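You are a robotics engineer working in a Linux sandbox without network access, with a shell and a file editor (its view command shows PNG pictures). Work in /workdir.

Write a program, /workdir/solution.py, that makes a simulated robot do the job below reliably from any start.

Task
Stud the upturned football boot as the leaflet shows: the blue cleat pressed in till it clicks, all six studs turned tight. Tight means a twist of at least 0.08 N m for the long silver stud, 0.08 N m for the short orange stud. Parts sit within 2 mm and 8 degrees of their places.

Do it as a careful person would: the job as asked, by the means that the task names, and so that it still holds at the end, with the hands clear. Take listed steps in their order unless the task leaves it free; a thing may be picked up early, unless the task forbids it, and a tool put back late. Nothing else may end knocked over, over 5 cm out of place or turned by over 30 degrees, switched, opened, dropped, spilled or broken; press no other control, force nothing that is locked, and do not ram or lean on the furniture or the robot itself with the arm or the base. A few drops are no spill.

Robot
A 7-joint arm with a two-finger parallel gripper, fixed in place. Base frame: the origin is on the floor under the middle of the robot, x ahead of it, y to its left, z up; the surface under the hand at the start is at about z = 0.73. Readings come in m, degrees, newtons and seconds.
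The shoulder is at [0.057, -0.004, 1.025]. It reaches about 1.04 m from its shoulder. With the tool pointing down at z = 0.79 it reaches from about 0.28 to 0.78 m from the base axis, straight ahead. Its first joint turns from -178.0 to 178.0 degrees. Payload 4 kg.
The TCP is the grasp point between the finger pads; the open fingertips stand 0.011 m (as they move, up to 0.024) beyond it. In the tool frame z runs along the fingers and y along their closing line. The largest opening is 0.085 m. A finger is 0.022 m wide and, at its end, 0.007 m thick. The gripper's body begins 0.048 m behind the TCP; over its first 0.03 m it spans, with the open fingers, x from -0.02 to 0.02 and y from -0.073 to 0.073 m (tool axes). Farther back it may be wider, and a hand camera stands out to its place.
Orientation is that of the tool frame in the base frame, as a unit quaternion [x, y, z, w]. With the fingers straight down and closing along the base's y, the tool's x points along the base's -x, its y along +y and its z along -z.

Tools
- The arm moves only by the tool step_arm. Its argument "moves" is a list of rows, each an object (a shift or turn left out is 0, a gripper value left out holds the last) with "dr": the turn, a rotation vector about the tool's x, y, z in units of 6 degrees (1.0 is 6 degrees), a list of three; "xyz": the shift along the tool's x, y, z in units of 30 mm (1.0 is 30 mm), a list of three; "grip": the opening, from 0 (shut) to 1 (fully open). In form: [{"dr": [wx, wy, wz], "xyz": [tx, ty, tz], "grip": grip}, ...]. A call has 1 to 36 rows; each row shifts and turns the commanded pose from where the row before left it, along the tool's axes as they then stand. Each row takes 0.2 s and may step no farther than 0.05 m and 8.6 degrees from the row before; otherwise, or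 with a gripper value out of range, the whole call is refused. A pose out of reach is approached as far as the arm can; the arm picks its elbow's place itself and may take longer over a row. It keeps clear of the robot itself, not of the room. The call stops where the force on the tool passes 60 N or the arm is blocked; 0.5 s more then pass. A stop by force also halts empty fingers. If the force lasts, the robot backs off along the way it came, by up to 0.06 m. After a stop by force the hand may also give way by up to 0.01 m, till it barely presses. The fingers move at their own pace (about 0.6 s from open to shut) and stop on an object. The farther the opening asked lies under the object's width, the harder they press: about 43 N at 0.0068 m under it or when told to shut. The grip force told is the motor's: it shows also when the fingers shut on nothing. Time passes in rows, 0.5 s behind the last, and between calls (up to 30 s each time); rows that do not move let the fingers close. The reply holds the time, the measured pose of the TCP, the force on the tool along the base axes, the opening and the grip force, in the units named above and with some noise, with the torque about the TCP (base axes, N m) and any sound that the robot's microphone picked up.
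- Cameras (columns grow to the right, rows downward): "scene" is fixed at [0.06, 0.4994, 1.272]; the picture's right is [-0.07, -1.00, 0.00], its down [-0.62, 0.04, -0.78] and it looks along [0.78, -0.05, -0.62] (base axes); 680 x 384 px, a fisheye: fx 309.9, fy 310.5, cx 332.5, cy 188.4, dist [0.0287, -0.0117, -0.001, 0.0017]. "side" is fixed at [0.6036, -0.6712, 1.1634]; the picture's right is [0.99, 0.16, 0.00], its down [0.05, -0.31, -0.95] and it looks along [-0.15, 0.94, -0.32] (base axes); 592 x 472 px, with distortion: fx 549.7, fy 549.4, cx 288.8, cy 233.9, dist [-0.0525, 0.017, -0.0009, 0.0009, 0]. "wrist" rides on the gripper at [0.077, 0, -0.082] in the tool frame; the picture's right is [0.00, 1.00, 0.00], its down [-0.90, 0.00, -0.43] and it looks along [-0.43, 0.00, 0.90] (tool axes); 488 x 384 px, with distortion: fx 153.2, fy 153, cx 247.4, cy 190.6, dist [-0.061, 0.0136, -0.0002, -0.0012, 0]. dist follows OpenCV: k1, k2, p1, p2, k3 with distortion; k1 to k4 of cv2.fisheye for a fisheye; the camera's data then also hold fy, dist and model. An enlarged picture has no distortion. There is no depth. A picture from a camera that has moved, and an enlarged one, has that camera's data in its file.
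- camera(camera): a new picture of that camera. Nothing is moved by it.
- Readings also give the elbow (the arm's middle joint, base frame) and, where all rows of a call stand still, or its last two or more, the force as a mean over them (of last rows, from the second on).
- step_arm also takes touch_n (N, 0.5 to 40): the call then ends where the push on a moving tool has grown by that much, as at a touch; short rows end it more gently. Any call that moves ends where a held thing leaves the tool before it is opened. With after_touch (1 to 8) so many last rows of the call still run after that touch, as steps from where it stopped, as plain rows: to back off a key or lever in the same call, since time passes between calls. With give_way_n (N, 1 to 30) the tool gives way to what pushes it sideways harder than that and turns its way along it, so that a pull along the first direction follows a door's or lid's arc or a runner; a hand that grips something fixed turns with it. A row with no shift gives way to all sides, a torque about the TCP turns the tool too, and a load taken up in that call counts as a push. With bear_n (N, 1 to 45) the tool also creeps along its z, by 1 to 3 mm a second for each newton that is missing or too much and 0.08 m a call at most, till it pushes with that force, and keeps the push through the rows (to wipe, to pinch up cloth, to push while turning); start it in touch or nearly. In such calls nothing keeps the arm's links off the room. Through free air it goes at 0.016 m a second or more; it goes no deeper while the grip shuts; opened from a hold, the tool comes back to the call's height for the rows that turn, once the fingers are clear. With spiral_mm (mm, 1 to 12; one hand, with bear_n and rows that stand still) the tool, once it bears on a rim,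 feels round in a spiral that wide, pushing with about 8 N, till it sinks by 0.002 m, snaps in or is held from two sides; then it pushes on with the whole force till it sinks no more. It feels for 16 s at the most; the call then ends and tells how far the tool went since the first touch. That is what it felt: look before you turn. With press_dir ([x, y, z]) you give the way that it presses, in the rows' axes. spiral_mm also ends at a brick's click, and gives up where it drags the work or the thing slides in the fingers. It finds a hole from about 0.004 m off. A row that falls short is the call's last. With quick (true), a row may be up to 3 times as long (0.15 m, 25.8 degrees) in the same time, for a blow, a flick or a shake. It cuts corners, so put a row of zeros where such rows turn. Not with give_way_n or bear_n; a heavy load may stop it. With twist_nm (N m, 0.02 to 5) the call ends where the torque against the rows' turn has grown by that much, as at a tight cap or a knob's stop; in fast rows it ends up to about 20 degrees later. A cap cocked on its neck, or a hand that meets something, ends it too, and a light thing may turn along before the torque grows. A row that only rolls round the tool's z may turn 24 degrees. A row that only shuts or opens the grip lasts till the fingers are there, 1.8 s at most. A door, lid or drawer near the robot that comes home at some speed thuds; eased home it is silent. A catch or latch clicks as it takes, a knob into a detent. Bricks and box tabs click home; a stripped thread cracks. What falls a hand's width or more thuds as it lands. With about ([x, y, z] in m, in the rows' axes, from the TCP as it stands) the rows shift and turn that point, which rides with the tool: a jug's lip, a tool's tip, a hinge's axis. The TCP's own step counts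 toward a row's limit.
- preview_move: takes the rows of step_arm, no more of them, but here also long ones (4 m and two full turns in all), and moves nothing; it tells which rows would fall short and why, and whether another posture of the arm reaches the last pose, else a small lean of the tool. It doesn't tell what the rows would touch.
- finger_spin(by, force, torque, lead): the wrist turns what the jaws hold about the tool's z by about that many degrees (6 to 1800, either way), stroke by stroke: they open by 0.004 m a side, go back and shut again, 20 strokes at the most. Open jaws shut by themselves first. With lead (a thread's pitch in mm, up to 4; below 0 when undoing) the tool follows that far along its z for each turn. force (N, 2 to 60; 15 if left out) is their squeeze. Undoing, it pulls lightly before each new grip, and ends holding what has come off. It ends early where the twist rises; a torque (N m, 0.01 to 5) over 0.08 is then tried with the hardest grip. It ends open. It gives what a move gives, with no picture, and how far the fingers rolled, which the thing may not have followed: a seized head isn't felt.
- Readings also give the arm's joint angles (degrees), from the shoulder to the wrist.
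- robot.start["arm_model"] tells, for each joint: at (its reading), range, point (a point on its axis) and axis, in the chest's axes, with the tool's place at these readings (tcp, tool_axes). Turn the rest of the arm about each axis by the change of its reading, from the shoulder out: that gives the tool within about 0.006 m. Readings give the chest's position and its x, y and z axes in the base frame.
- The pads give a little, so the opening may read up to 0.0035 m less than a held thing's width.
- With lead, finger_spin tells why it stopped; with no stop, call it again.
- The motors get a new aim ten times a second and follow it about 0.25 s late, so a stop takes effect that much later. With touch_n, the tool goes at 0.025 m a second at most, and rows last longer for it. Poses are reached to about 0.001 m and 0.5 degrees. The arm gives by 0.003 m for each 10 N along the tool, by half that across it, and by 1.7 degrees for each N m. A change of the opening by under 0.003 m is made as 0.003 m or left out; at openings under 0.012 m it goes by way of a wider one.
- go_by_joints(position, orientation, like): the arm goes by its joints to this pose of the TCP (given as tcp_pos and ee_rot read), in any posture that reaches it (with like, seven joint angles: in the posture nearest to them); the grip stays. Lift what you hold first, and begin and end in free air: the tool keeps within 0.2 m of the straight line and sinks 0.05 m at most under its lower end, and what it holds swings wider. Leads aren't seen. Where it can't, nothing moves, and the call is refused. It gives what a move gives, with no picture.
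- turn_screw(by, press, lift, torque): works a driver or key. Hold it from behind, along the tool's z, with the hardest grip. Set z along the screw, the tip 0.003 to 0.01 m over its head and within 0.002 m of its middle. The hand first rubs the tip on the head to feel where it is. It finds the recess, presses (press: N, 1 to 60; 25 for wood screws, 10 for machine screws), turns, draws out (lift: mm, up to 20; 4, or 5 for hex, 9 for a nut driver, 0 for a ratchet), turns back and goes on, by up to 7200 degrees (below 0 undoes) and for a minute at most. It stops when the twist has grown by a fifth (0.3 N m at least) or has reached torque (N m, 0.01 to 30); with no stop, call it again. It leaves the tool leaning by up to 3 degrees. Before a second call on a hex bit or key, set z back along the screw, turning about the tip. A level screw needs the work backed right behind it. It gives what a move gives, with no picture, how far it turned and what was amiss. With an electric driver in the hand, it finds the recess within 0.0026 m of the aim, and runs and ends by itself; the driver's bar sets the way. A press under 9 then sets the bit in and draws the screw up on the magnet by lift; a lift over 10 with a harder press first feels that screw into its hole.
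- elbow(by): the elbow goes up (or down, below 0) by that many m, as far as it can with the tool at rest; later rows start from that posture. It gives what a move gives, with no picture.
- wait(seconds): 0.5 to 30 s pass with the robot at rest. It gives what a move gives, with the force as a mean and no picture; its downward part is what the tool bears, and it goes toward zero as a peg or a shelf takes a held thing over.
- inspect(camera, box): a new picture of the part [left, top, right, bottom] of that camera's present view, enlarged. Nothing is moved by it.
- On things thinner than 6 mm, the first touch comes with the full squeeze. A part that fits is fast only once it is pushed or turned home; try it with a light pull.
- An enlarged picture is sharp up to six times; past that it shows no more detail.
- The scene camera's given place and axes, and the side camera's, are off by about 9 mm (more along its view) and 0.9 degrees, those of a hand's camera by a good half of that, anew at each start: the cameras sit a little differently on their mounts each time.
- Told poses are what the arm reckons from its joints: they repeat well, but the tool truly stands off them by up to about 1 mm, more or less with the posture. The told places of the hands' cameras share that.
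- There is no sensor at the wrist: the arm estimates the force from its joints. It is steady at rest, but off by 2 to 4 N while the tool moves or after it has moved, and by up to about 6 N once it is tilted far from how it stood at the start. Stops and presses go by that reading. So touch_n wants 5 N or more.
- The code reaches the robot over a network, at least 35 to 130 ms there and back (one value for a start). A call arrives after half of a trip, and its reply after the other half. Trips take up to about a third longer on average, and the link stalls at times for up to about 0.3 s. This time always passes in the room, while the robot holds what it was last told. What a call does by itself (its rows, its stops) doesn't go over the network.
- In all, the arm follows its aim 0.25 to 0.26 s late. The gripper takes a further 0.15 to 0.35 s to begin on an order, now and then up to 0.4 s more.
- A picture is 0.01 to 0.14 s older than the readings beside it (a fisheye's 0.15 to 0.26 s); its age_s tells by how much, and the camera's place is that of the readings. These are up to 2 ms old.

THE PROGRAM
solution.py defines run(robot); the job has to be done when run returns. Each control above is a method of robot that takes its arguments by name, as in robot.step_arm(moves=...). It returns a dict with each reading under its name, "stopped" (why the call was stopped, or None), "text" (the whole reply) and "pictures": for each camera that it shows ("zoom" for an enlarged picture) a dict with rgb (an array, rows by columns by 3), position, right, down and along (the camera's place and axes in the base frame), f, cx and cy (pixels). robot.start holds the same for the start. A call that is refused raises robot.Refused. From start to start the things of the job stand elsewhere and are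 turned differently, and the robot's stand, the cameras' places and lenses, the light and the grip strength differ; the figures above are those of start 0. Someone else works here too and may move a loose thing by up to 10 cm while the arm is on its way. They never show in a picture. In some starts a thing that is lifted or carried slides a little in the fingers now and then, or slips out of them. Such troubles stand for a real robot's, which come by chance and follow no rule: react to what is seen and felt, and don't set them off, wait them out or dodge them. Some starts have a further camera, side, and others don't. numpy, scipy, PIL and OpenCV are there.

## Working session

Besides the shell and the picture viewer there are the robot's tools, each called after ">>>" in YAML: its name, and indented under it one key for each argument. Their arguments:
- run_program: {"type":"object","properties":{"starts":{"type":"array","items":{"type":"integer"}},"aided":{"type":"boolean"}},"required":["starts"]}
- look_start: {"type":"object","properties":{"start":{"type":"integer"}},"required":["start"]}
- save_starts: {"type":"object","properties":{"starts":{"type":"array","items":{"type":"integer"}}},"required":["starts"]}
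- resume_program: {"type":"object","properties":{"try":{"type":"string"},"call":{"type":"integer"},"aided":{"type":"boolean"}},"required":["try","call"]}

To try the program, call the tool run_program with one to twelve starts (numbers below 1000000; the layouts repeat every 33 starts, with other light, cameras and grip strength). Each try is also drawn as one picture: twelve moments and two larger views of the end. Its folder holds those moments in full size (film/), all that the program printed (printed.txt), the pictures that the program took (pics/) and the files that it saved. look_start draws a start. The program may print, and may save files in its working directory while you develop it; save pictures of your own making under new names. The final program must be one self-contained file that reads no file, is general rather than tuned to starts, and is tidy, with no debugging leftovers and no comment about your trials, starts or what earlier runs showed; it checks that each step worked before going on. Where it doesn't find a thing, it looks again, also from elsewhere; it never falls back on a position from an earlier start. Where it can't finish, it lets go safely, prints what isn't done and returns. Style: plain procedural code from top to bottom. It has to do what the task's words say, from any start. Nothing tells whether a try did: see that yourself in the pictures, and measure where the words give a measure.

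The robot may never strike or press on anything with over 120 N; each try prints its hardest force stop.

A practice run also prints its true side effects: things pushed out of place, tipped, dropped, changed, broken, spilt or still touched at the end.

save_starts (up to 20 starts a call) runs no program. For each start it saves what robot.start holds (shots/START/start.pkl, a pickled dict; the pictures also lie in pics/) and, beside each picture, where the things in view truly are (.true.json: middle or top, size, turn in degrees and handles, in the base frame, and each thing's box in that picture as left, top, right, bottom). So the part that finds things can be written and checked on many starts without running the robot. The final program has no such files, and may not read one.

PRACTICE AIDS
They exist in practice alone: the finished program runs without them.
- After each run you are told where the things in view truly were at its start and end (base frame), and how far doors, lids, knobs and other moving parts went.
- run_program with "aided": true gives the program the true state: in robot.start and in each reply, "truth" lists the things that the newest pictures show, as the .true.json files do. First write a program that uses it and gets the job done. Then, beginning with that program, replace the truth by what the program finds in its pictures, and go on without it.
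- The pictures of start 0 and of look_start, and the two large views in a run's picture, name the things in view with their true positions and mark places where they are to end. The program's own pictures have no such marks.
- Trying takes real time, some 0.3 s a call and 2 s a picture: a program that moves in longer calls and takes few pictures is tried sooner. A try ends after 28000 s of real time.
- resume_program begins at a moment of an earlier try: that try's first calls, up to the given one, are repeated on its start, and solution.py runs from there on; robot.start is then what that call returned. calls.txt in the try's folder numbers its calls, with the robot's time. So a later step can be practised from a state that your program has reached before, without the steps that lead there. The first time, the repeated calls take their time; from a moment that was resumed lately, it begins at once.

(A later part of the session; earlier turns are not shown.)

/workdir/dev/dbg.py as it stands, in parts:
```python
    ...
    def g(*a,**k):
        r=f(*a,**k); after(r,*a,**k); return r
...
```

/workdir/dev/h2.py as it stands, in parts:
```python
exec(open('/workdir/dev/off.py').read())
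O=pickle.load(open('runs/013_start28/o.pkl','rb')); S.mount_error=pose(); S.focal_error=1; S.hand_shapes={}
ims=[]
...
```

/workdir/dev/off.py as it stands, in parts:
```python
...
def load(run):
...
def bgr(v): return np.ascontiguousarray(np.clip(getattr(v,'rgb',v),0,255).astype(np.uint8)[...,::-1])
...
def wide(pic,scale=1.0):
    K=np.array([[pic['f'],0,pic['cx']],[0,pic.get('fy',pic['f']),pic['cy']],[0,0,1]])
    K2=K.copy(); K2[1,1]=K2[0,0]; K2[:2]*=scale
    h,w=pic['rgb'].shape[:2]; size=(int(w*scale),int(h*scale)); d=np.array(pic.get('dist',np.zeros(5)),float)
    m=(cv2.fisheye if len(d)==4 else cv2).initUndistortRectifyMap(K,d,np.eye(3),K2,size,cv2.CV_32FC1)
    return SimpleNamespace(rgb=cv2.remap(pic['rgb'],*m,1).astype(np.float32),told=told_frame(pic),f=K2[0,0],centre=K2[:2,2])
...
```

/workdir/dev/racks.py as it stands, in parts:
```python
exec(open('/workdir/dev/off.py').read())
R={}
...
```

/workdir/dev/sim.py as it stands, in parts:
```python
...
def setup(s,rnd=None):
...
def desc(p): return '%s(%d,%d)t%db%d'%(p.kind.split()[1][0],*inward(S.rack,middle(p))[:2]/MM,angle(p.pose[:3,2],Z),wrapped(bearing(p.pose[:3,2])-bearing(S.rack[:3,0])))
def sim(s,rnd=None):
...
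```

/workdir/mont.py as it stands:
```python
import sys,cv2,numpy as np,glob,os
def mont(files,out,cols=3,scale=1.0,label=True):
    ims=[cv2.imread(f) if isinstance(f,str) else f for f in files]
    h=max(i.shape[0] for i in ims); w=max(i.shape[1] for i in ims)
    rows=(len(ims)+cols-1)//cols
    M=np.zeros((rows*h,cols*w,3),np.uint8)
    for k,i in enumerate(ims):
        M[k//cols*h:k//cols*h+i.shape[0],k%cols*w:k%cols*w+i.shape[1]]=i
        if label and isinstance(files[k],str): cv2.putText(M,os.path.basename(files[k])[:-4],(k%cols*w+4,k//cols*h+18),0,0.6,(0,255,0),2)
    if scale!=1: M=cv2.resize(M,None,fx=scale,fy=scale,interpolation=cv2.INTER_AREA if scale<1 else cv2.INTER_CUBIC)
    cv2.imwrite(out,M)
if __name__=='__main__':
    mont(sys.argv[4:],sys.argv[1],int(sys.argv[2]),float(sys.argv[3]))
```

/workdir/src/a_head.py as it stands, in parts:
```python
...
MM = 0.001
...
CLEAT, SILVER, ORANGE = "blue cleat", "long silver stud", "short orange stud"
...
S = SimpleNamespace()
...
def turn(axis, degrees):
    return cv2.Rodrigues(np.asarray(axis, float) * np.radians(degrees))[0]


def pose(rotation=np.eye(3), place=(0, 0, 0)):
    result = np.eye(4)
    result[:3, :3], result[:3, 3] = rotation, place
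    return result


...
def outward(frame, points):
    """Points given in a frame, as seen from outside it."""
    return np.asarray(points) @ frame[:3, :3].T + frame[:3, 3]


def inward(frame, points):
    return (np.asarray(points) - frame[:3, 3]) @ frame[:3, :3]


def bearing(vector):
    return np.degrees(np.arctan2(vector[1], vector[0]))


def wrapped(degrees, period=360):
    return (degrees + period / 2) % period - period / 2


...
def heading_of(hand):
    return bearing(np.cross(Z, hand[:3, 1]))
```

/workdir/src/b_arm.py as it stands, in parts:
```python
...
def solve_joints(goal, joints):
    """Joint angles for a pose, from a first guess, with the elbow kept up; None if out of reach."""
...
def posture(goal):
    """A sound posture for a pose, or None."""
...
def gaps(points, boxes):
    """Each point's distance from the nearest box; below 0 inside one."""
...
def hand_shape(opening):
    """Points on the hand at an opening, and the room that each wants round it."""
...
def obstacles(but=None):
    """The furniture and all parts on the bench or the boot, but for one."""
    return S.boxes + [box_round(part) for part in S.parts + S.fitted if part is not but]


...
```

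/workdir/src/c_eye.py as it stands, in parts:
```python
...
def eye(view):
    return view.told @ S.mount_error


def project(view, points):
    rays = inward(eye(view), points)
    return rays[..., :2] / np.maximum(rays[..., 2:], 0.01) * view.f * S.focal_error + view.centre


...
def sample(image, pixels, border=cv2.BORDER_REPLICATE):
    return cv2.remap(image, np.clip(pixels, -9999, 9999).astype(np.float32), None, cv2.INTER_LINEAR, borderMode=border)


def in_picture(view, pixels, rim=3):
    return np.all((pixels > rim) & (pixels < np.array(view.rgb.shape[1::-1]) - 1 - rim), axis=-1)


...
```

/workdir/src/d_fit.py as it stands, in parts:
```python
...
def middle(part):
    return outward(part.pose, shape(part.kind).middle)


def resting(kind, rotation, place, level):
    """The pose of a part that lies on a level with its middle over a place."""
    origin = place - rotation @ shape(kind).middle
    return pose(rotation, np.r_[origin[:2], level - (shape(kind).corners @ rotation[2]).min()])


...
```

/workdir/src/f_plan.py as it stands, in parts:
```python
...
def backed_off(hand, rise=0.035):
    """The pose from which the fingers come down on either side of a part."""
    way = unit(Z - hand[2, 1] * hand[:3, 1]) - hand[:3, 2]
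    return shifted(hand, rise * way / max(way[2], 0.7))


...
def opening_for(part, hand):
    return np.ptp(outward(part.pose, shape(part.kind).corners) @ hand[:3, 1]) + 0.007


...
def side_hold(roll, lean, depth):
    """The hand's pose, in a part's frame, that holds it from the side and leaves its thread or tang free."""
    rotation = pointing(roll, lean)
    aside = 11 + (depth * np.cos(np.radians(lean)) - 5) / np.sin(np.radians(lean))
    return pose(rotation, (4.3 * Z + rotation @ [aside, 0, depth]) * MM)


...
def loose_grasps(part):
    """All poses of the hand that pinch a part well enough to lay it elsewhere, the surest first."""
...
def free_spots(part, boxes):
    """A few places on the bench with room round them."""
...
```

```bash
cd /workdir && cat > dev/s4.py <<'E'
__name__='x'
exec(open('/workdir/dev/sim.py').read())
NM='bench rack plate heel fore toe ped mast leaf strap wall tips shoes shelf'.split()+['part']*9
def why(hand,op,boxes):
    pts,w=hand_shape(op)
    for rise,room in ((0, 0.0007), (0.008, 0.001), (0.02, 0.001), (0.035, 0.004)):
        P=outward(backed_off(hand,rise),pts); g=np.array([gaps(P,[b])-w for b in boxes]); i,j=np.unravel_index(g.argmin(),g.shape)
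        if g.min()<room: return '%s@%d:%s'%(NM[i],rise/MM,'tip' if pts[j,2]>-.039 else 'cam' if pts[j,0]>.05 else 'link' if abs(pts[j,0])<.021 and pts[j,2]>-.116 else 'body')
    j=posture(backed_off(hand))
    return 'ik' if j is None or solve_joints(hand,j) is None else 'ok'
def hp(h): return (round(wrapped(heading_of(h)-bearing(S.rack[:3,0]))),round(np.degrees(np.arcsin(h[2,0]))),round(np.degrees(np.arcsin(h[2,1]))))
if len(sys.argv)>1:
  for s,u,v in ((18,-149,96),(20,-138,90),(23,-135,88),(32,-155,45),(27,182,166)):
    setup(s); part=min(S.parts,key=lambda p:np.linalg.norm(inward(S.rack,middle(p))[:2]/MM-[u,v])); B=obstacles(part)
    R=[(why(h,opening_for(part,h),B),h) for h in loose_grasps(part)]
    print(s,[desc(p) for p in S.parts],collections.Counter(r for r,_ in R).most_common(12),[hp(h) for r,h in R if r=='ok'][:8],[hp(h) for r,h in R if r=='ik'][:5])
    print('   spots',(inward(S.rack,free_spots(part,B))[:,:2]/MM).round().tolist())
  for s in (5,8,12,21):
    setup(s); part=[p for p in S.parts if p.kind==CLEAT][0]; B=obstacles(part); print(s,[desc(p) for p in S.parts])
    for sp in free_spots(part,B):
        print('  ',(inward(S.rack,sp)[:2]/MM).round(),[why(resting(CLEAT,S.rack[:3,:3]@turn(Z,b)@turn(Y,90)@turn(Z,90),sp,.73)@side_hold(270,90,4),.028,B) for b in (-110,-90,-70,-45,0,45,90)])
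E
OMP_NUM_THREADS=1 python3 dev/s4.py 1
```

```text
18 ['c(-10,41)t90b126', 's(-217,-19)t90b-54', 's(152,77)t90b112', 'o(206,55)t90b-11', 'o(32,-26)t90b-140', 'o(94,70)t90b54', 'o(-149,96)t90b-17'] [('heel@0:link', 121), ('leaf@0:link', 103), ('leaf@0:cam', 95), ('heel@0:body', 86), ('heel@0:cam', 65), ('leaf@0:tip', 61), ('leaf@0:body', 48), ('heel@0:tip', 21), ('wall@0:body', 11), ('rack@0:body', 4), ('plate@0:tip', 3)] [] []
   spots [[-130.0, 60.0], [-70.0, 60.0], [40.0, 60.0], [210.0, -0.0], [-20.0, 80.0]]
20 ['c(-31,63)t90b151', 's(-229,20)t90b-67', 's(-138,90)t104b74', 'o(18,90)t90b129', 'o(223,-35)t90b179', 'o(110,35)t90b18', 'o(211,62)t90b10'] [('leaf@0:link', 149), ('heel@0:link', 138), ('leaf@0:cam', 107), ('heel@0:body', 96), ('heel@0:cam', 83), ('leaf@0:body', 62), ('leaf@0:tip', 45), ('heel@0:tip', 23), ('wall@0:body', 11), ('plate@0:tip', 4), ('rack@0:body', 4)] [] []
   spots [[-130.0, 60.0], [60.0, 60.0], [160.0, 60.0], [-80.0, 70.0], [200.0, 10.0]]
23 ['c(183,59)t90b82', 's(-135,88)t90b25', 's(-188,-3)t90b156', 'o(-91,58)t90b-108', 'o(205,-49)t90b155', 'o(129,44)t90b97', 'o(115,-36)t90b-144'] [('heel@0:link', 130), ('leaf@0:link', 112), ('heel@0:body', 92), ('leaf@0:cam', 84), ('heel@0:cam', 76), ('leaf@0:body', 48), ('leaf@0:tip', 21), ('wall@0:body', 10), ('heel@0:tip', 7), ('plate@0:tip', 5), ('rack@0:body', 3)] [] []
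   spots [[-30.0, 60.0], [20.0, 60.0], [80.0, 60.0], [210.0, 10.0], [-130.0, 70.0]]
32 ['c(-155,45)t90b-32', 's(-149,85)t90b52', 's(-85,48)t90b36', 'o(29,84)t90b56', 'o(88,72)t90b-145', 'o(-174,7)t90b-24', 'o(2,84)t90b47'] [('leaf@0:tip', 61), ('leaf@0:cam', 48), ('leaf@0:link', 47), ('rack@0:tip', 44), ('heel@0:cam', 39), ('ok', 31), ('leaf@0:body', 28), ('part@0:tip', 24), ('heel@0:body', 17), ('ik', 10), ('heel@0:link', 5), ('rack@0:body', 2)] [(-77, 0, 0), (-122, 0, 0), (-122, -15, 0), (-77, 0, 0), (-77, 0, 0), (-92, 0, 0), (-32, -15, 0), (148, 15, 0)] [(-47, 0, 0), (-47, 0, 0), (-47, -15, 0), (-62, 0, 0), (-47, -15, 0)]
   spots [[150.0, 60.0], [210.0, -0.0], [200.0, 50.0], [-30.0, 50.0], [-130.0, 50.0]]
27 ['c(182,166)t90b-35', 's(-118,-43)t90b123', 's(-218,-11)t90b-43', 'o(-104,75)t90b-107', 'o(-24,58)t90b12', 'o(-65,-31)t90b-106', 'o(-57,35)t90b139'] [('toe@0:link', 106), ('toe@0:body', 46), ('wall@0:body', 46), ('fore@0:cam', 41), ('wall@0:cam', 32), ('toe@0:cam', 30), ('ok', 21), ('fore@0:body', 13), ('shoes@0:body', 10), ('fore@0:link', 8), ('shoes@0:cam', 4), ('heel@0:body', 2)] [(-35, -15, 0), (-35, -15, 0), (-35, -15, 0), (10, -15, 0), (145, 30, 0), (10, -15, 0), (-20, -15, 0), (-50, -15, 0)] []
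   spots [[180.0, 60.0], [210.0, -0.0], [120.0, 60.0], [60.0, 60.0], [10.0, 70.0]]
5 ['c(26,67)t90b97', 's(134,-24)t90b20', 's(52,-33)t90b123', 'o(-202,-30)t90b-104', 'o(-75,-37)t90b-136', 'o(-105,74)t90b165', 'o(-15,-41)t90b-169']
   [30. 60.] ['fore@0:body', 'fore@0:body', 'fore@0:body', 'fore@0:link', 'fore@0:link', 'fore@0:cam', 'fore@0:cam']
   [80. 60.] ['fore@0:body', 'fore@0:body', 'fore@0:body', 'fore@0:body', 'fore@0:link', 'fore@0:link', 'fore@0:cam']
   [-30.  60.] ['strap@0:body', 'strap@0:body', 'strap@0:body', 'fore@0:link', 'heel@0:link', 'fore@0:cam', 'heel@0:cam']
   [130.  60.] ['toe@0:body', 'fore@0:body', 'fore@0:body', 'fore@0:body', 'toe@0:link', 'fore@0:link', 'toe@0:cam']
   [210.  -0.] ['ok', 'ok', 'ok', 'ik', 'ik', 'ik', 'ik']
8 ['c(-139,64)t90b-110', 's(-81,67)t90b-55', 's(-63,-38)t90b88', 'o(196,-20)t90b119', 'o(26,50)t90b-116', 'o(-200,-14)t90b120', 'o(147,-52)t90b-71']
   [-130.   60.] ['leaf@0:link', 'leaf@0:link', 'heel@0:body', 'leaf@0:body', 'heel@0:link', 'heel@0:cam', 'heel@0:cam']
   [-30.  60.] ['strap@0:body', 'strap@0:body', 'strap@0:body', 'fore@0:link', 'heel@0:link', 'fore@0:cam', 'heel@0:cam']
   [80. 60.] ['fore@0:body', 'fore@0:body', 'fore@0:body', 'fore@0:body', 'fore@0:link', 'fore@0:link', 'fore@0:cam']
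   [130.  60.] ['toe@0:body', 'fore@0:body', 'fore@0:body', 'fore@0:body', 'toe@0:link', 'fore@0:link', 'toe@0:cam']
   [190.  50.] ['ok', 'ok', 'ok', 'ok', 'ok', 'ok', 'ok']
12 ['c(102,69)t90b-54', 's(-107,-34)t90b-14', 's(-47,-30)t90b-102', 'o(194,81)t90b-81', 'o(197,8)t90b120', 'o(-174,36)t90b91', 'o(-71,49)t90b110']
   [100.  60.] ['fore@0:body', 'fore@0:body', 'fore@0:body', 'fore@0:body', 'fore@0:link', 'fore@0:link', 'fore@0:cam']
   [50. 60.] ['fore@0:body', 'fore@0:body', 'fore@0:body', 'fore@0:link', 'fore@0:link', 'fore@0:cam', 'fore@0:cam']
   [-0. 60.] ['fore@0:body', 'fore@0:body', 'fore@0:body', 'fore@0:link', 'fore@0:link', 'fore@0:cam', 'heel@0:cam']
   [150.  70.] ['fore@35:link', 'toe@0:body', 'toe@0:body', 'toe@0:body', 'toe@35:link', 'toe@0:link', 'toe@0:cam']
   [-130.   60.] ['heel@0:body', 'heel@0:body', 'heel@0:body', 'heel@35:link', 'heel@0:link', 'heel@0:cam', 'heel@0:cam']
21 ['c(14,78)t90b88', 's(185,40)t90b-165', 's(197,-46)t90b127', 'o(-119,35)t90b-68', 'o(78,61)t90b-26', 'o(-33,88)t90b-31', 'o(-46,-35)t90b85']
   [10. 60.] ['fore@0:body', 'fore@0:body', 'fore@0:body', 'fore@0:link', 'fore@0:link', 'fore@0:cam', 'heel@0:cam']
   [130.  60.] ['toe@0:body', 'fore@0:body', 'fore@0:body', 'fore@0:body', 'toe@0:link', 'fore@0:link', 'toe@0:cam']
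   [-80.  60.] ['heel@0:body', 'heel@0:body', 'heel@0:body', 'strap@0:link', 'heel@0:link', 'heel@0:cam', 'heel@0:cam']
   [180.  90.] ['toe@0:link', 'ik', 'ik', 'toe@0:body', 'ik', 'toe@0:link', 'fore@8:link']
   [220.  -0.] ['ok', 'ok', 'ok', 'ok', 'ok', 'ok', 'ok']
```

```bash
cd /workdir && cat > dev/o1.py <<'E'
exec(open('/workdir/dev/off.py').read())
V=load('012_start0')
xs=np.arange(-150,151,.25)*MM; ys=np.arange(120,-71,-.25)*MM
P=outward(S.boot,xs[None,:,None]*X+ys[:,None,None]*Y); im=np.zeros(P.shape,np.float32)
for v in V[::-1]:
    if v.f>600 and np.linalg.norm(inward(S.boot,eye(v)[:3,3])[:2]-[0,-.12])<.04:
        q=project(v,P); m=in_picture(v,q); im[m]=sample(v.rgb,q)[m]
im=bgr(im)
for x in range(-140,141,20): cv2.line(im,((x+150)*4,0),((x+150)*4,800),(0,200,0),1); cv2.putText(im,str(x),((x+150)*4,12),0,.4,(0,0,255))
for y in range(-60,121,20): cv2.line(im,(0,(120-y)*4),(1300,(120-y)*4),(0,200,0),1); cv2.putText(im,str(y),(0,(120-y)*4),0,.4,(0,0,255))
O=pickle.load(open('runs/013_start28/o.pkl','rb')); S.mount_error=pose(); S.focal_error=1; ims=[]
for p,ax in ((O[0],X),(O[1],Y)):
    v=wide(p); a=np.arange(-80,120,1/3)*MM; b=np.arange(-215,15,1/3)*MM
    i=bgr((sample(v.rgb,project(v,outward(p['hand'],a[None,:,None]*ax+b[:,None,None]*Z)))/255)**.55*255)
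    for x in range(-80,121,20): cv2.line(i,((x+80)*3,0),((x+80)*3,800),(0,200,0),1); cv2.putText(i,str(x),((x+80)*3,12),0,.4,(0,0,255))
    for y in range(-200,1,20): cv2.line(i,(0,(215+y)*3),(1300,(215+y)*3),(0,200,0),1); cv2.putText(i,str(y),(0,(215+y)*3),0,.4,(0,0,255))
    ims.append(i)
cv2.imwrite('v/a.png',np.vstack([im[200:,:1200],np.hstack(ims)]))
E
python3 dev/o1.py; cat > dev/s5.py <<'E'
exec(open('/workdir/dev/s4.py').read())
setup(23); part=S.parts[1]; B=obstacles(part)
print(sorted((hp(h),why(h,opening_for(part,h),B)) for h in loose_grasps(part) if 80<hp(h)[0]<135 and hp(h)[1]>20))
E
python3 dev/s5.py
```

```text
[((85, 30, 0), 'leaf@0:link'), ((85, 30, 0), 'leaf@0:tip'), ((85, 45, 0), 'leaf@0:tip'), ((85, 45, 0), 'leaf@0:tip'), ((85, 60, 0), 'leaf@0:tip'), ((100, 30, 0), 'leaf@0:tip'), ((100, 30, 0), 'leaf@0:tip'), ((100, 45, 0), 'leaf@0:tip'), ((100, 45, 0), 'leaf@0:tip'), ((100, 60, 0), 'rack@0:body'), ((115, 30, 0), 'heel@0:cam'), ((115, 30, 0), 'leaf@0:tip'), ((115, 45, 0), 'plate@0:tip'), ((115, 45, 0), 'plate@0:tip'), ((115, 60, 0), 'rack@0:body'), ((130, 30, 0), 'heel@0:tip'), ((130, 30, 0), 'heel@0:tip'), ((130, 45, 0), 'plate@0:tip'), ((130, 45, 0), 'plate@0:tip'), ((130, 60, 0), 'rack@0:body')]
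```

View /workdir/v/a.png

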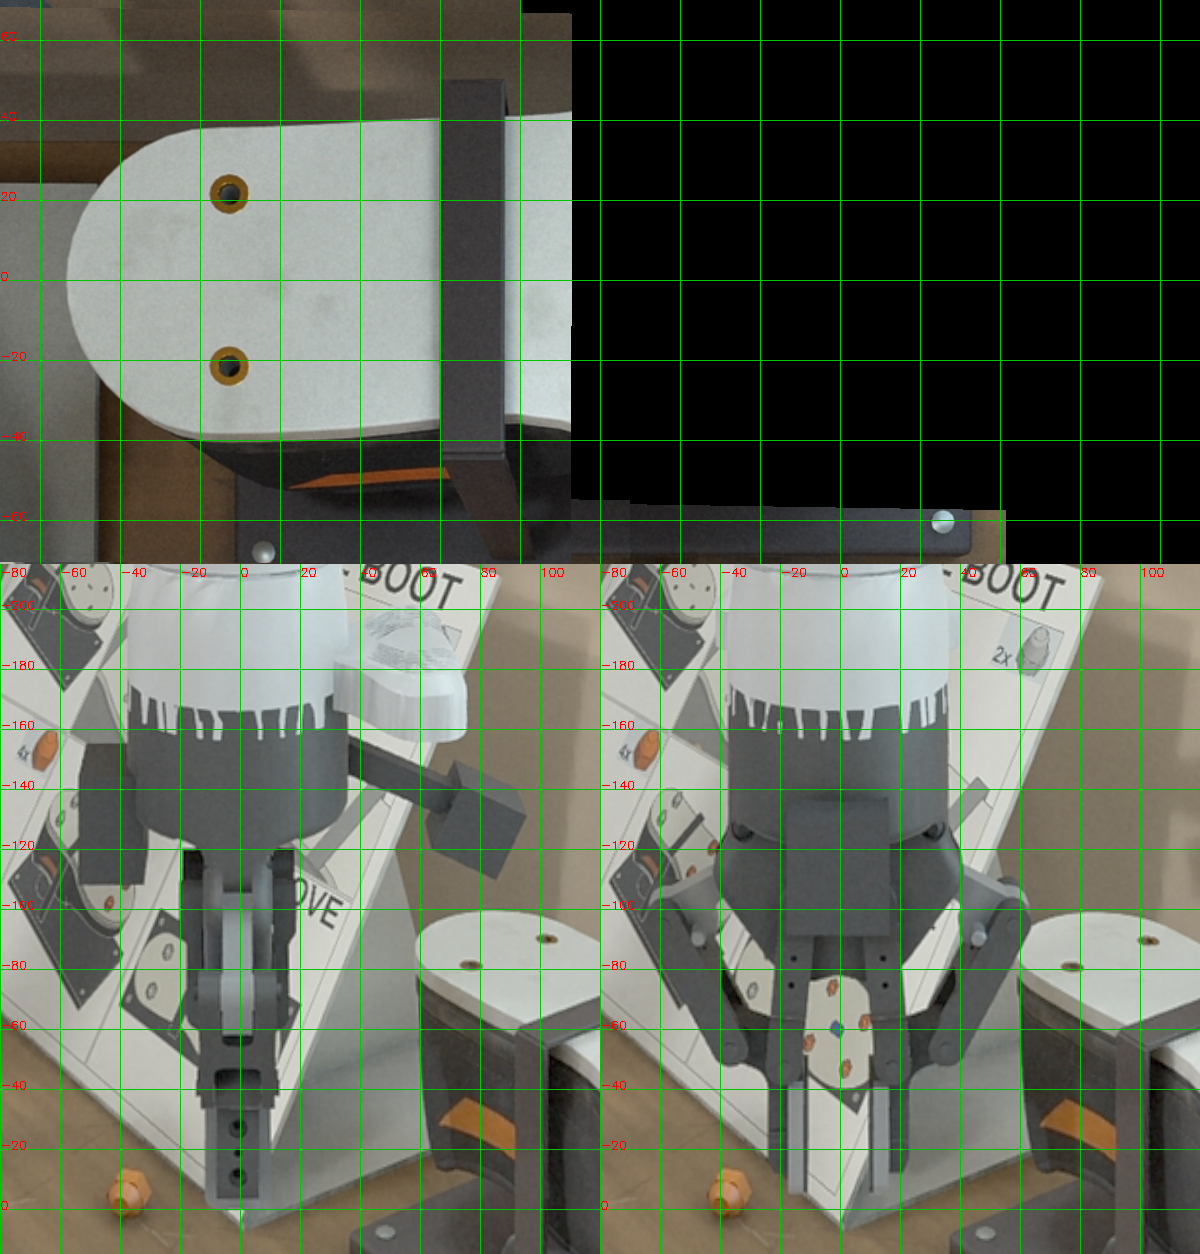

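```bash
cd /workdir && wc -l src/*.py && cat src/a_head.py src/b_arm.py
```

```text
  111 src/a_head.py
  249 src/b_arm.py
  215 src/c_eye.py
  132 src/d_fit.py
   86 src/e_find.py
  181 src/f_plan.py
  254 src/g_do.py
 1228 total
"""Studs an upturned football boot: the cleat, then the heel studs, then the forefoot studs.

The parts lie loose on the bench. Each is first stood up in the wooden rack, then taken from above
and fitted. Only the hand's camera is used; its mount is measured on the holes of rack and sole.
Lengths are in m and angles in degrees. A pose is a 4 x 4 matrix in the base frame; a pose of the
hand has its origin midway between the ends of the nearly shut fingers.
"""
from functools import lru_cache
from itertools import product
from types import SimpleNamespace

import cv2
import numpy as np
from scipy.optimize import least_squares
from scipy.spatial import ConvexHull
from scipy.spatial.transform import Rotation

MM = 0.001
X, Y, Z = np.eye(3)
BENCH_Z = 0.73
FULL_OPENING = 0.085
FINGER_END = 0.0243

# The rack's frame: on its top, x towards the slot, y towards the boot.
RACK_HEIGHT = 0.016
RACK_HOLES = np.array([[-0.138 + 0.046 * k, 0, 0] for k in range(6)])
RACK_SLOT = np.array([0.138, 0, 0])
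RACK_HOLE_RADIUS = 0.0031

# The boot's frame: on the sole, x towards the toe. The first two sockets are the heel's.
SOLE_HEIGHT = 0.133
SOCKETS = np.array([[-92.7, 21.5, 0], [-92.7, -21.5, 0], [26.65, 29.9, 0], [26.65, -28.1, 0],
                    [92.9, 20.4, 0], [92.9, -26.6, 0]]) * MM
SOLE_SLOT = np.array([58.4, -0.9, 0]) * MM
SOCKET_RADIUS = 0.00275
PLATE_HEIGHT = 0.010

CLEAT, SILVER, ORANGE = "blue cleat", "long silver stud", "short orange stud"
DOMES = {SILVER: [(7.7, 8.6), (6.6, 14.3), (5.3, 17.8), (4, 19)], ORANGE: [(7.6, 8.6), (6.35, 11.35), (4.1, 14)]}

# The ways in which a part can rest: tilt of its axis, roll about it, and the turn after which it looks the same.
RESTS = {CLEAT: [(90, 90, 360), (90, 0, 360), (180, 0, 180), (58, 90, 360)],
         SILVER: [(90, 90, 360), (104, 90, 360), (180, 0, 60), (44, 90, 360)],
         ORANGE: [(90, 90, 360), (122, 90, 360), (180, 0, 60), (44, 90, 360)]}

JOBS = [(CLEAT, SOLE_SLOT)] + list(zip([SILVER] * 2 + [ORANGE] * 4, SOCKETS))
THREAD_PITCH = 0.0008
TWIST = 0.2
GOOD_FIT = 0.45
ATTEMPTS = 8

S = SimpleNamespace()


# ---------------------------------------------------------------- poses

def unit(vector):
    return vector / np.maximum(np.linalg.norm(vector, axis=-1, keepdims=True), 1e-12)


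def turn(axis, degrees):
    return cv2.Rodrigues(np.asarray(axis, float) * np.radians(degrees))[0]


def pose(rotation=np.eye(3), place=(0, 0, 0)):
    result = np.eye(4)
    result[:3, :3], result[:3, 3] = rotation, place
    return result


def shifted(frame, by):
    return pose(frame[:3, :3], frame[:3, 3] + by)


def outward(frame, points):
    """Points given in a frame, as seen from outside it."""
    return np.asarray(points) @ frame[:3, :3].T + frame[:3, 3]


def inward(frame, points):
    return (np.asarray(points) - frame[:3, 3]) @ frame[:3, :3]


def bearing(vector):
    return np.degrees(np.arctan2(vector[1], vector[0]))


def wrapped(degrees, period=360):
    return (degrees + period / 2) % period - period / 2


def angle(a, b):
    return np.degrees(np.arccos(np.clip(unit(a) @ unit(b), -1, 1)))


def turn_between(a, b):
    """The rotation vector from pose a to pose b, in the axes of a."""
    return Rotation.from_matrix(a[:3, :3].T @ b[:3, :3]).as_rotvec(degrees=True)


def blend(a, b, share):
    return pose(a[:3, :3] @ turn(turn_between(a, b), share), a[:3, 3] + share * (b[:3, 3] - a[:3, 3]))


def pointing(heading, pitch=0):
    """Fingers down, the camera's side towards heading; pitch swings the fingertips that way."""
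    return turn(Z, heading) @ np.diag([1.0, -1, -1]) @ turn(Y, pitch)


def heading_of(hand):
    return bearing(np.cross(Z, hand[:3, 1]))

# ---------------------------------------------------------------- kinematics

def forward(joints):
    """The hand's pose and each joint's point and axis."""
    frame, points, axes = S.arm.chest, [], []
    for point, axis, change in zip(S.arm.points, S.arm.axes, joints - S.arm.at):
        points.append(outward(frame, point))
        axes.append(frame[:3, :3] @ axis)
        rotation = turn(axis, change)
        frame = frame @ pose(rotation, point - rotation @ point)
    return frame @ S.arm.hand, np.array(points), np.array(axes)


def solve_joints(goal, joints):
    """Joint angles for a pose, from a first guess, with the elbow kept up; None if out of reach."""
    stiffness = np.array([0.01, 0.01, 1, 0.01, 0.06, 0.01, 0.01])
    eased = np.array([0, 0, 1, 0, 1, 0, 0])
    for step in range(30):
        hand, points, axes = forward(joints)
        miss = np.r_[goal[:3, 3] - hand[:3, 3], 0.3 * hand[:3, :3] @ np.radians(turn_between(hand, goal))]
        if step > 12 and np.linalg.norm(miss) < 0.0003:
            return joints
        jacobian = np.c_[np.cross(axes, hand[:3, 3] - points), 0.3 * axes].T * np.pi / 180
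        give = jacobian.T / stiffness[:, None]
        relax = -0.4 * eased * joints * (step < 12)
        change = relax + give @ np.linalg.solve(jacobian @ give + 1e-7 * np.eye(6), miss - jacobian @ relax)
        joints = np.clip(joints + change * min(1, 25 / (np.abs(change).max() + 1e-9)), *S.arm.limits)
    return None


def is_sound(joints):
    """Whether a posture has the elbow up, play in the wrist and the arm's links off the room."""
    return joints is not None and (np.abs(joints[2::2]) < [55, 125, 166]).all() and arm_room(joints) > 0


def posture(goal):
    """A sound posture for a pose, or None."""
    wrist = goal[:3, 3] - S.arm.hand_length * goal[:3, 2] - S.arm.shoulder
    if np.hypot(*wrist[:2]) < 0.16 or np.linalg.norm(wrist) > 0.735:
        return None
    roll = wrapped(heading_of(goal) - bearing(wrist))
    found = [solve_joints(goal, np.array([bearing(wrist), 40, 0, 90, 0, bend, roll])) for bend in (50, -40)]
    return min(filter(is_sound, found), key=lambda joints: abs(joints[4]) + 0.7 * abs(joints[6]), default=None)


# ---------------------------------------------------------------- room

def block(frame, xs, ys, zs):
    """A box given by its spans in a frame, in mm: its own frame and half sizes."""
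    spans = np.array([xs, ys, zs]) * MM
    return frame @ pose(place=spans.mean(1)), np.ptp(spans, axis=1) / 2


def robot_stand():
    return [block(pose(), (-160, 175), (-160, 235), (0, 745)), block(pose(), (-125, -35), (115, 205), (700, 1600))]


def supports():
    """Boxes on whose tops a part can lie, the bench first."""
    return [block(S.rack, (-660, 800), (-61, 280), (-76, -16)),
            block(S.rack, (-162, 162), (-17.5, 17.5), (-30, 0)),
            block(S.boot, (-135, 135), (-55, 55), (-150, -123)),                    # the plate under the boot
            block(S.boot, (-134, 20), (-42, 42), (-123, 0)),                        # heel and last
            block(S.boot, (0, 110), (-52, 52), (-75, 0)),                           # forefoot
            block(S.boot, (100, 134), (-40, 36), (-55, 0))]                         # toe


def furniture():
    """Boxes round the bench and all that stands on and near it."""
    if S.leaflet is None:
        leaflet = block(S.rack, (-650, -130), (-60, 265), (-20, 260))
    else:
        leaflet = block(S.leaflet, (-430, 4), (-5, 170), (-3, 312))
    return supports() + robot_stand() + [
        leaflet,
        block(S.boot, (-40, -22), (-46, 53), (-123, 5)),                            # strap
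        block(S.rack, (-900, 900), (265, 400), (-60, 900)),                         # wall
        block(S.rack, (258, 322), (5, 150), (-30, 12)),                             # block of heel tips
        block(S.rack, (345, 600), (5, 265), (-30, 160)),                            # shoes on their stand
        block(S.rack, (-1200, -650), (-90, 280), (-700, 1200))]                     # shelves


def gaps(points, boxes):
    """Each point's distance from the nearest box; below 0 inside one."""
    points, nearest = np.transpose(points), 1.0
    for frame, half in boxes:
        out = np.abs(frame[:3, :3].T @ (points - frame[:3, 3:])) - half[:, None]
        nearest = np.minimum(nearest, np.sqrt((np.maximum(out, 0) ** 2).sum(0)) + np.minimum(out.max(0), 0))
    return nearest


def lattice(xs, ys, zs, pitch):
    """Points that fill a box given in mm."""
    ticks = [np.linspace(a, b, int(np.ceil((b - a) / pitch)) + 1) for a, b in (xs, ys, zs)]
    return np.array(list(product(*ticks))) * MM


def hand_shape(opening):
    """Points on the hand at an opening, and the room that each wants round it."""
    key = round(opening / MM)
    if key not in S.hand_shapes:
        y = key / 2
        end = np.sqrt(57.5 ** 2 - (y - 5.5) ** 2) - 57.4
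        finger = [(lattice((-11, 11), (y, y + 7), (end - 18, 0), 4), 0.5),
                  (lattice((-7, 7), (y + 7, y + 12), (end - 20, end - 4), 5), 0.5),
                  (lattice((-11, 11), (y, y + 14), (end - 38, end - 18), 8), 2),
                  (lattice((-19, 19), (y, y + 32), (end - 58, end - 38), 12), 3),
                  (lattice((-20, 20), (0, 24 + 0.6 * y), (-125, -58), 14), 4),
                  (lattice((-9, 9), (30, 50 + 0.55 * y), (-80, -58), 14), 4),
                  (lattice((-14, 14), (30, 61 + 0.3 * y), (-115, -80), 14), 4)]
        ring = np.array([turn(Z, a) @ X for a in range(0, 360, 20)])
        pieces = finger + [(points * [1, -1, 1], room) for points, room in finger] + [
            (np.vstack([(ring * (39 if z > -160 else 46) + z * Z) * MM for z in range(-118, -300, -18)]), 6),
            (lattice((-58, -30), (-17, 17), (-145, -100), 15), 6),                  # box opposite the camera
            (lattice((66, 104), (-15, 15), (-138, -98), 15), 7),                    # camera
            (lattice((40, 66), (-8, 8), (-150, -120), 15), 6),                      # its bracket
            (lattice((40, 82), (-46, 46), (-192, -162), 16), 6)]                    # housing on the wrist
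        S.hand_shapes[key] = (np.vstack([points for points, _ in pieces]),
                              np.concatenate([np.full(len(points), room * MM) for points, room in pieces]))
    return S.hand_shapes[key]


def hand_room(hand, opening, boxes):
    points, wanted = hand_shape(opening)
    return (gaps(outward(hand, points), boxes) - wanted).min()


def arm_room(joints):
    points = forward(joints)[1]
    spine = np.vstack([np.linspace(points[a], points[b], 8) for a, b in ((1, 3), (3, 5), (5, 6))])
    return gaps(spine, S.boxes).min() - 0.062


def box_round(part):
    return pose(part.pose[:3, :3], middle(part)), np.ptp(shape(part.kind).corners, axis=0) / 2


def obstacles(but=None):
    """The furniture and all parts on the bench or the boot, but for one."""
    return S.boxes + [box_round(part) for part in S.parts + S.fitted if part is not but]


# ---------------------------------------------------------------- moving

def expect(condition, trouble):
    if not condition:
        raise RuntimeError(trouble)


def note(reply):
    """Takes the readings over from a reply."""
    S.hand = pose(Rotation.from_quat(reply["ee_rot"]).as_matrix(), reply["tcp_pos"]) @ pose(place=FINGER_END * Z)
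    S.joints, S.width, S.squeeze = np.array(reply["joint angles"]), reply["width"], reply["finger_force"]
    if reply["stopped"] or np.linalg.norm(S.hand[:3, 3] - S.aim[:3, 3]) > 0.02:
        S.aim = S.hand
    return reply


def rest():
    return note(S.robot.step_arm(moves=[{}]))


def grip(opening):
    return note(S.robot.step_arm(moves=[{"grip": float(opening / FULL_OPENING)}]))


def slide(goal, stride=0.015, **options):
    """Moves the hand along a straight line."""
    count = int(np.clip(np.ceil(max(np.linalg.norm(goal[:3, 3] - S.aim[:3, 3]) / stride,
                                    np.linalg.norm(turn_between(S.aim, goal)) / 8)), 1, 36))
    way = [blend(S.aim, goal, k / count) @ pose(place=-FINGER_END * Z) for k in range(count + 1)]
    rows = [{"xyz": (inward(a, b[:3, 3]) / 0.03).tolist(), "dr": (turn_between(a, b) / 6).tolist()}
            for a, b in zip(way, way[1:])]
    reply = S.robot.step_arm(moves=rows, **options)
    S.aim = goal
    return note(reply)


def settle(goal, within=0.0004):
    """Slides to a pose in free air and takes out what the arm misses it by."""
    slide(goal, 0.008)
    for _ in range(5):
        miss = goal[:3, 3] - S.hand[:3, 3]
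        if np.linalg.norm(miss * [1, 1, 0.5]) < within:
            break
        slide(shifted(S.aim, 0.7 * miss))


def swing(goal, joints):
    """Moves the arm by its joints."""
    reply = S.robot.go_by_joints(position=outward(goal, -FINGER_END * Z).tolist(), like=joints.tolist(),
                                 orientation=Rotation.from_matrix(goal[:3, :3]).as_quat().tolist())
    S.aim = goal
    return note(reply)


def swing_is_clear(first, last, boxes):
    """Whether the way between two postures is free, and keeps a carried part over the bench."""
    for joints in np.linspace(first, last, int(np.abs((last - first) * [3, 3, 2, 3, 1, 2, 1]).max() / 5) + 3)[1:]:
        hand = forward(joints)[0]
        if hand_room(hand, S.width, boxes) < 0.002 or arm_room(joints) < 0:
            return False
        if S.held is not None:
            place = outward(hand, middle(S.held))
            if gaps([place], boxes)[0] < 0.017 or inward(S.rack, place)[1] < min(
                    -0.025, inward(S.rack, forward(first)[0][:3, 3])[1] - 0.015):
                return False
    return True


def route(goal):
    """The lowest free way to a pose, as a list of poses with their postures, or None."""
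    last, boxes = posture(goal), obstacles()
    if last is None or hand_room(goal, S.width, boxes) < 0.002:
        return None
    for (level, front), legs in product(((0, 1), (0.07, 1), (0.07, 0.03), (0.07, -0.015), (0.12, 0.03), (0.175, 1),
                                         (0.175, 0.03), (0.24, 0.03), (0.32, 0.02)), (1, 2, 4)):
        ends = [shifted(end, max(0, BENCH_Z + level - end[2, 3]) * Z
                        - max(0, inward(S.rack, end[:3, 3])[1] - front) * S.rack[:3, 1]) for end in (S.aim, goal)]
        stops = []
        for share in np.linspace(0, 1, legs + 1):
            guess, stop = S.joints + share * (last - S.joints), blend(*ends, share)
            if 0 < share < 1:
                stop[:3, :3] = forward(guess)[0][:3, :3]
            if not any(np.allclose(stop, end, atol=0.004) for end in (S.aim, goal)):
                stops.append((stop, guess))
        way, joints = [], S.joints
        for stop, guess in stops + [(goal, last)]:
            following = last if stop is goal else solve_joints(stop, guess)
            if following is None or not swing_is_clear(joints, following, boxes):
                break
            way.append((stop, following))
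            joints = following
        else:
            return way
    return None


def travel(goal):
    """Goes to a pose round the obstacles; tells whether there was a way."""
    way = route(goal)
    for stop, joints in way or []:
        try:
            reply = swing(stop, joints)
        except S.robot.Refused:
            reply = slide(stop, 0.03)
        expect(not reply["stopped"], f"the arm was stopped on its way: {reply['stopped']}")
    return way is not None
```

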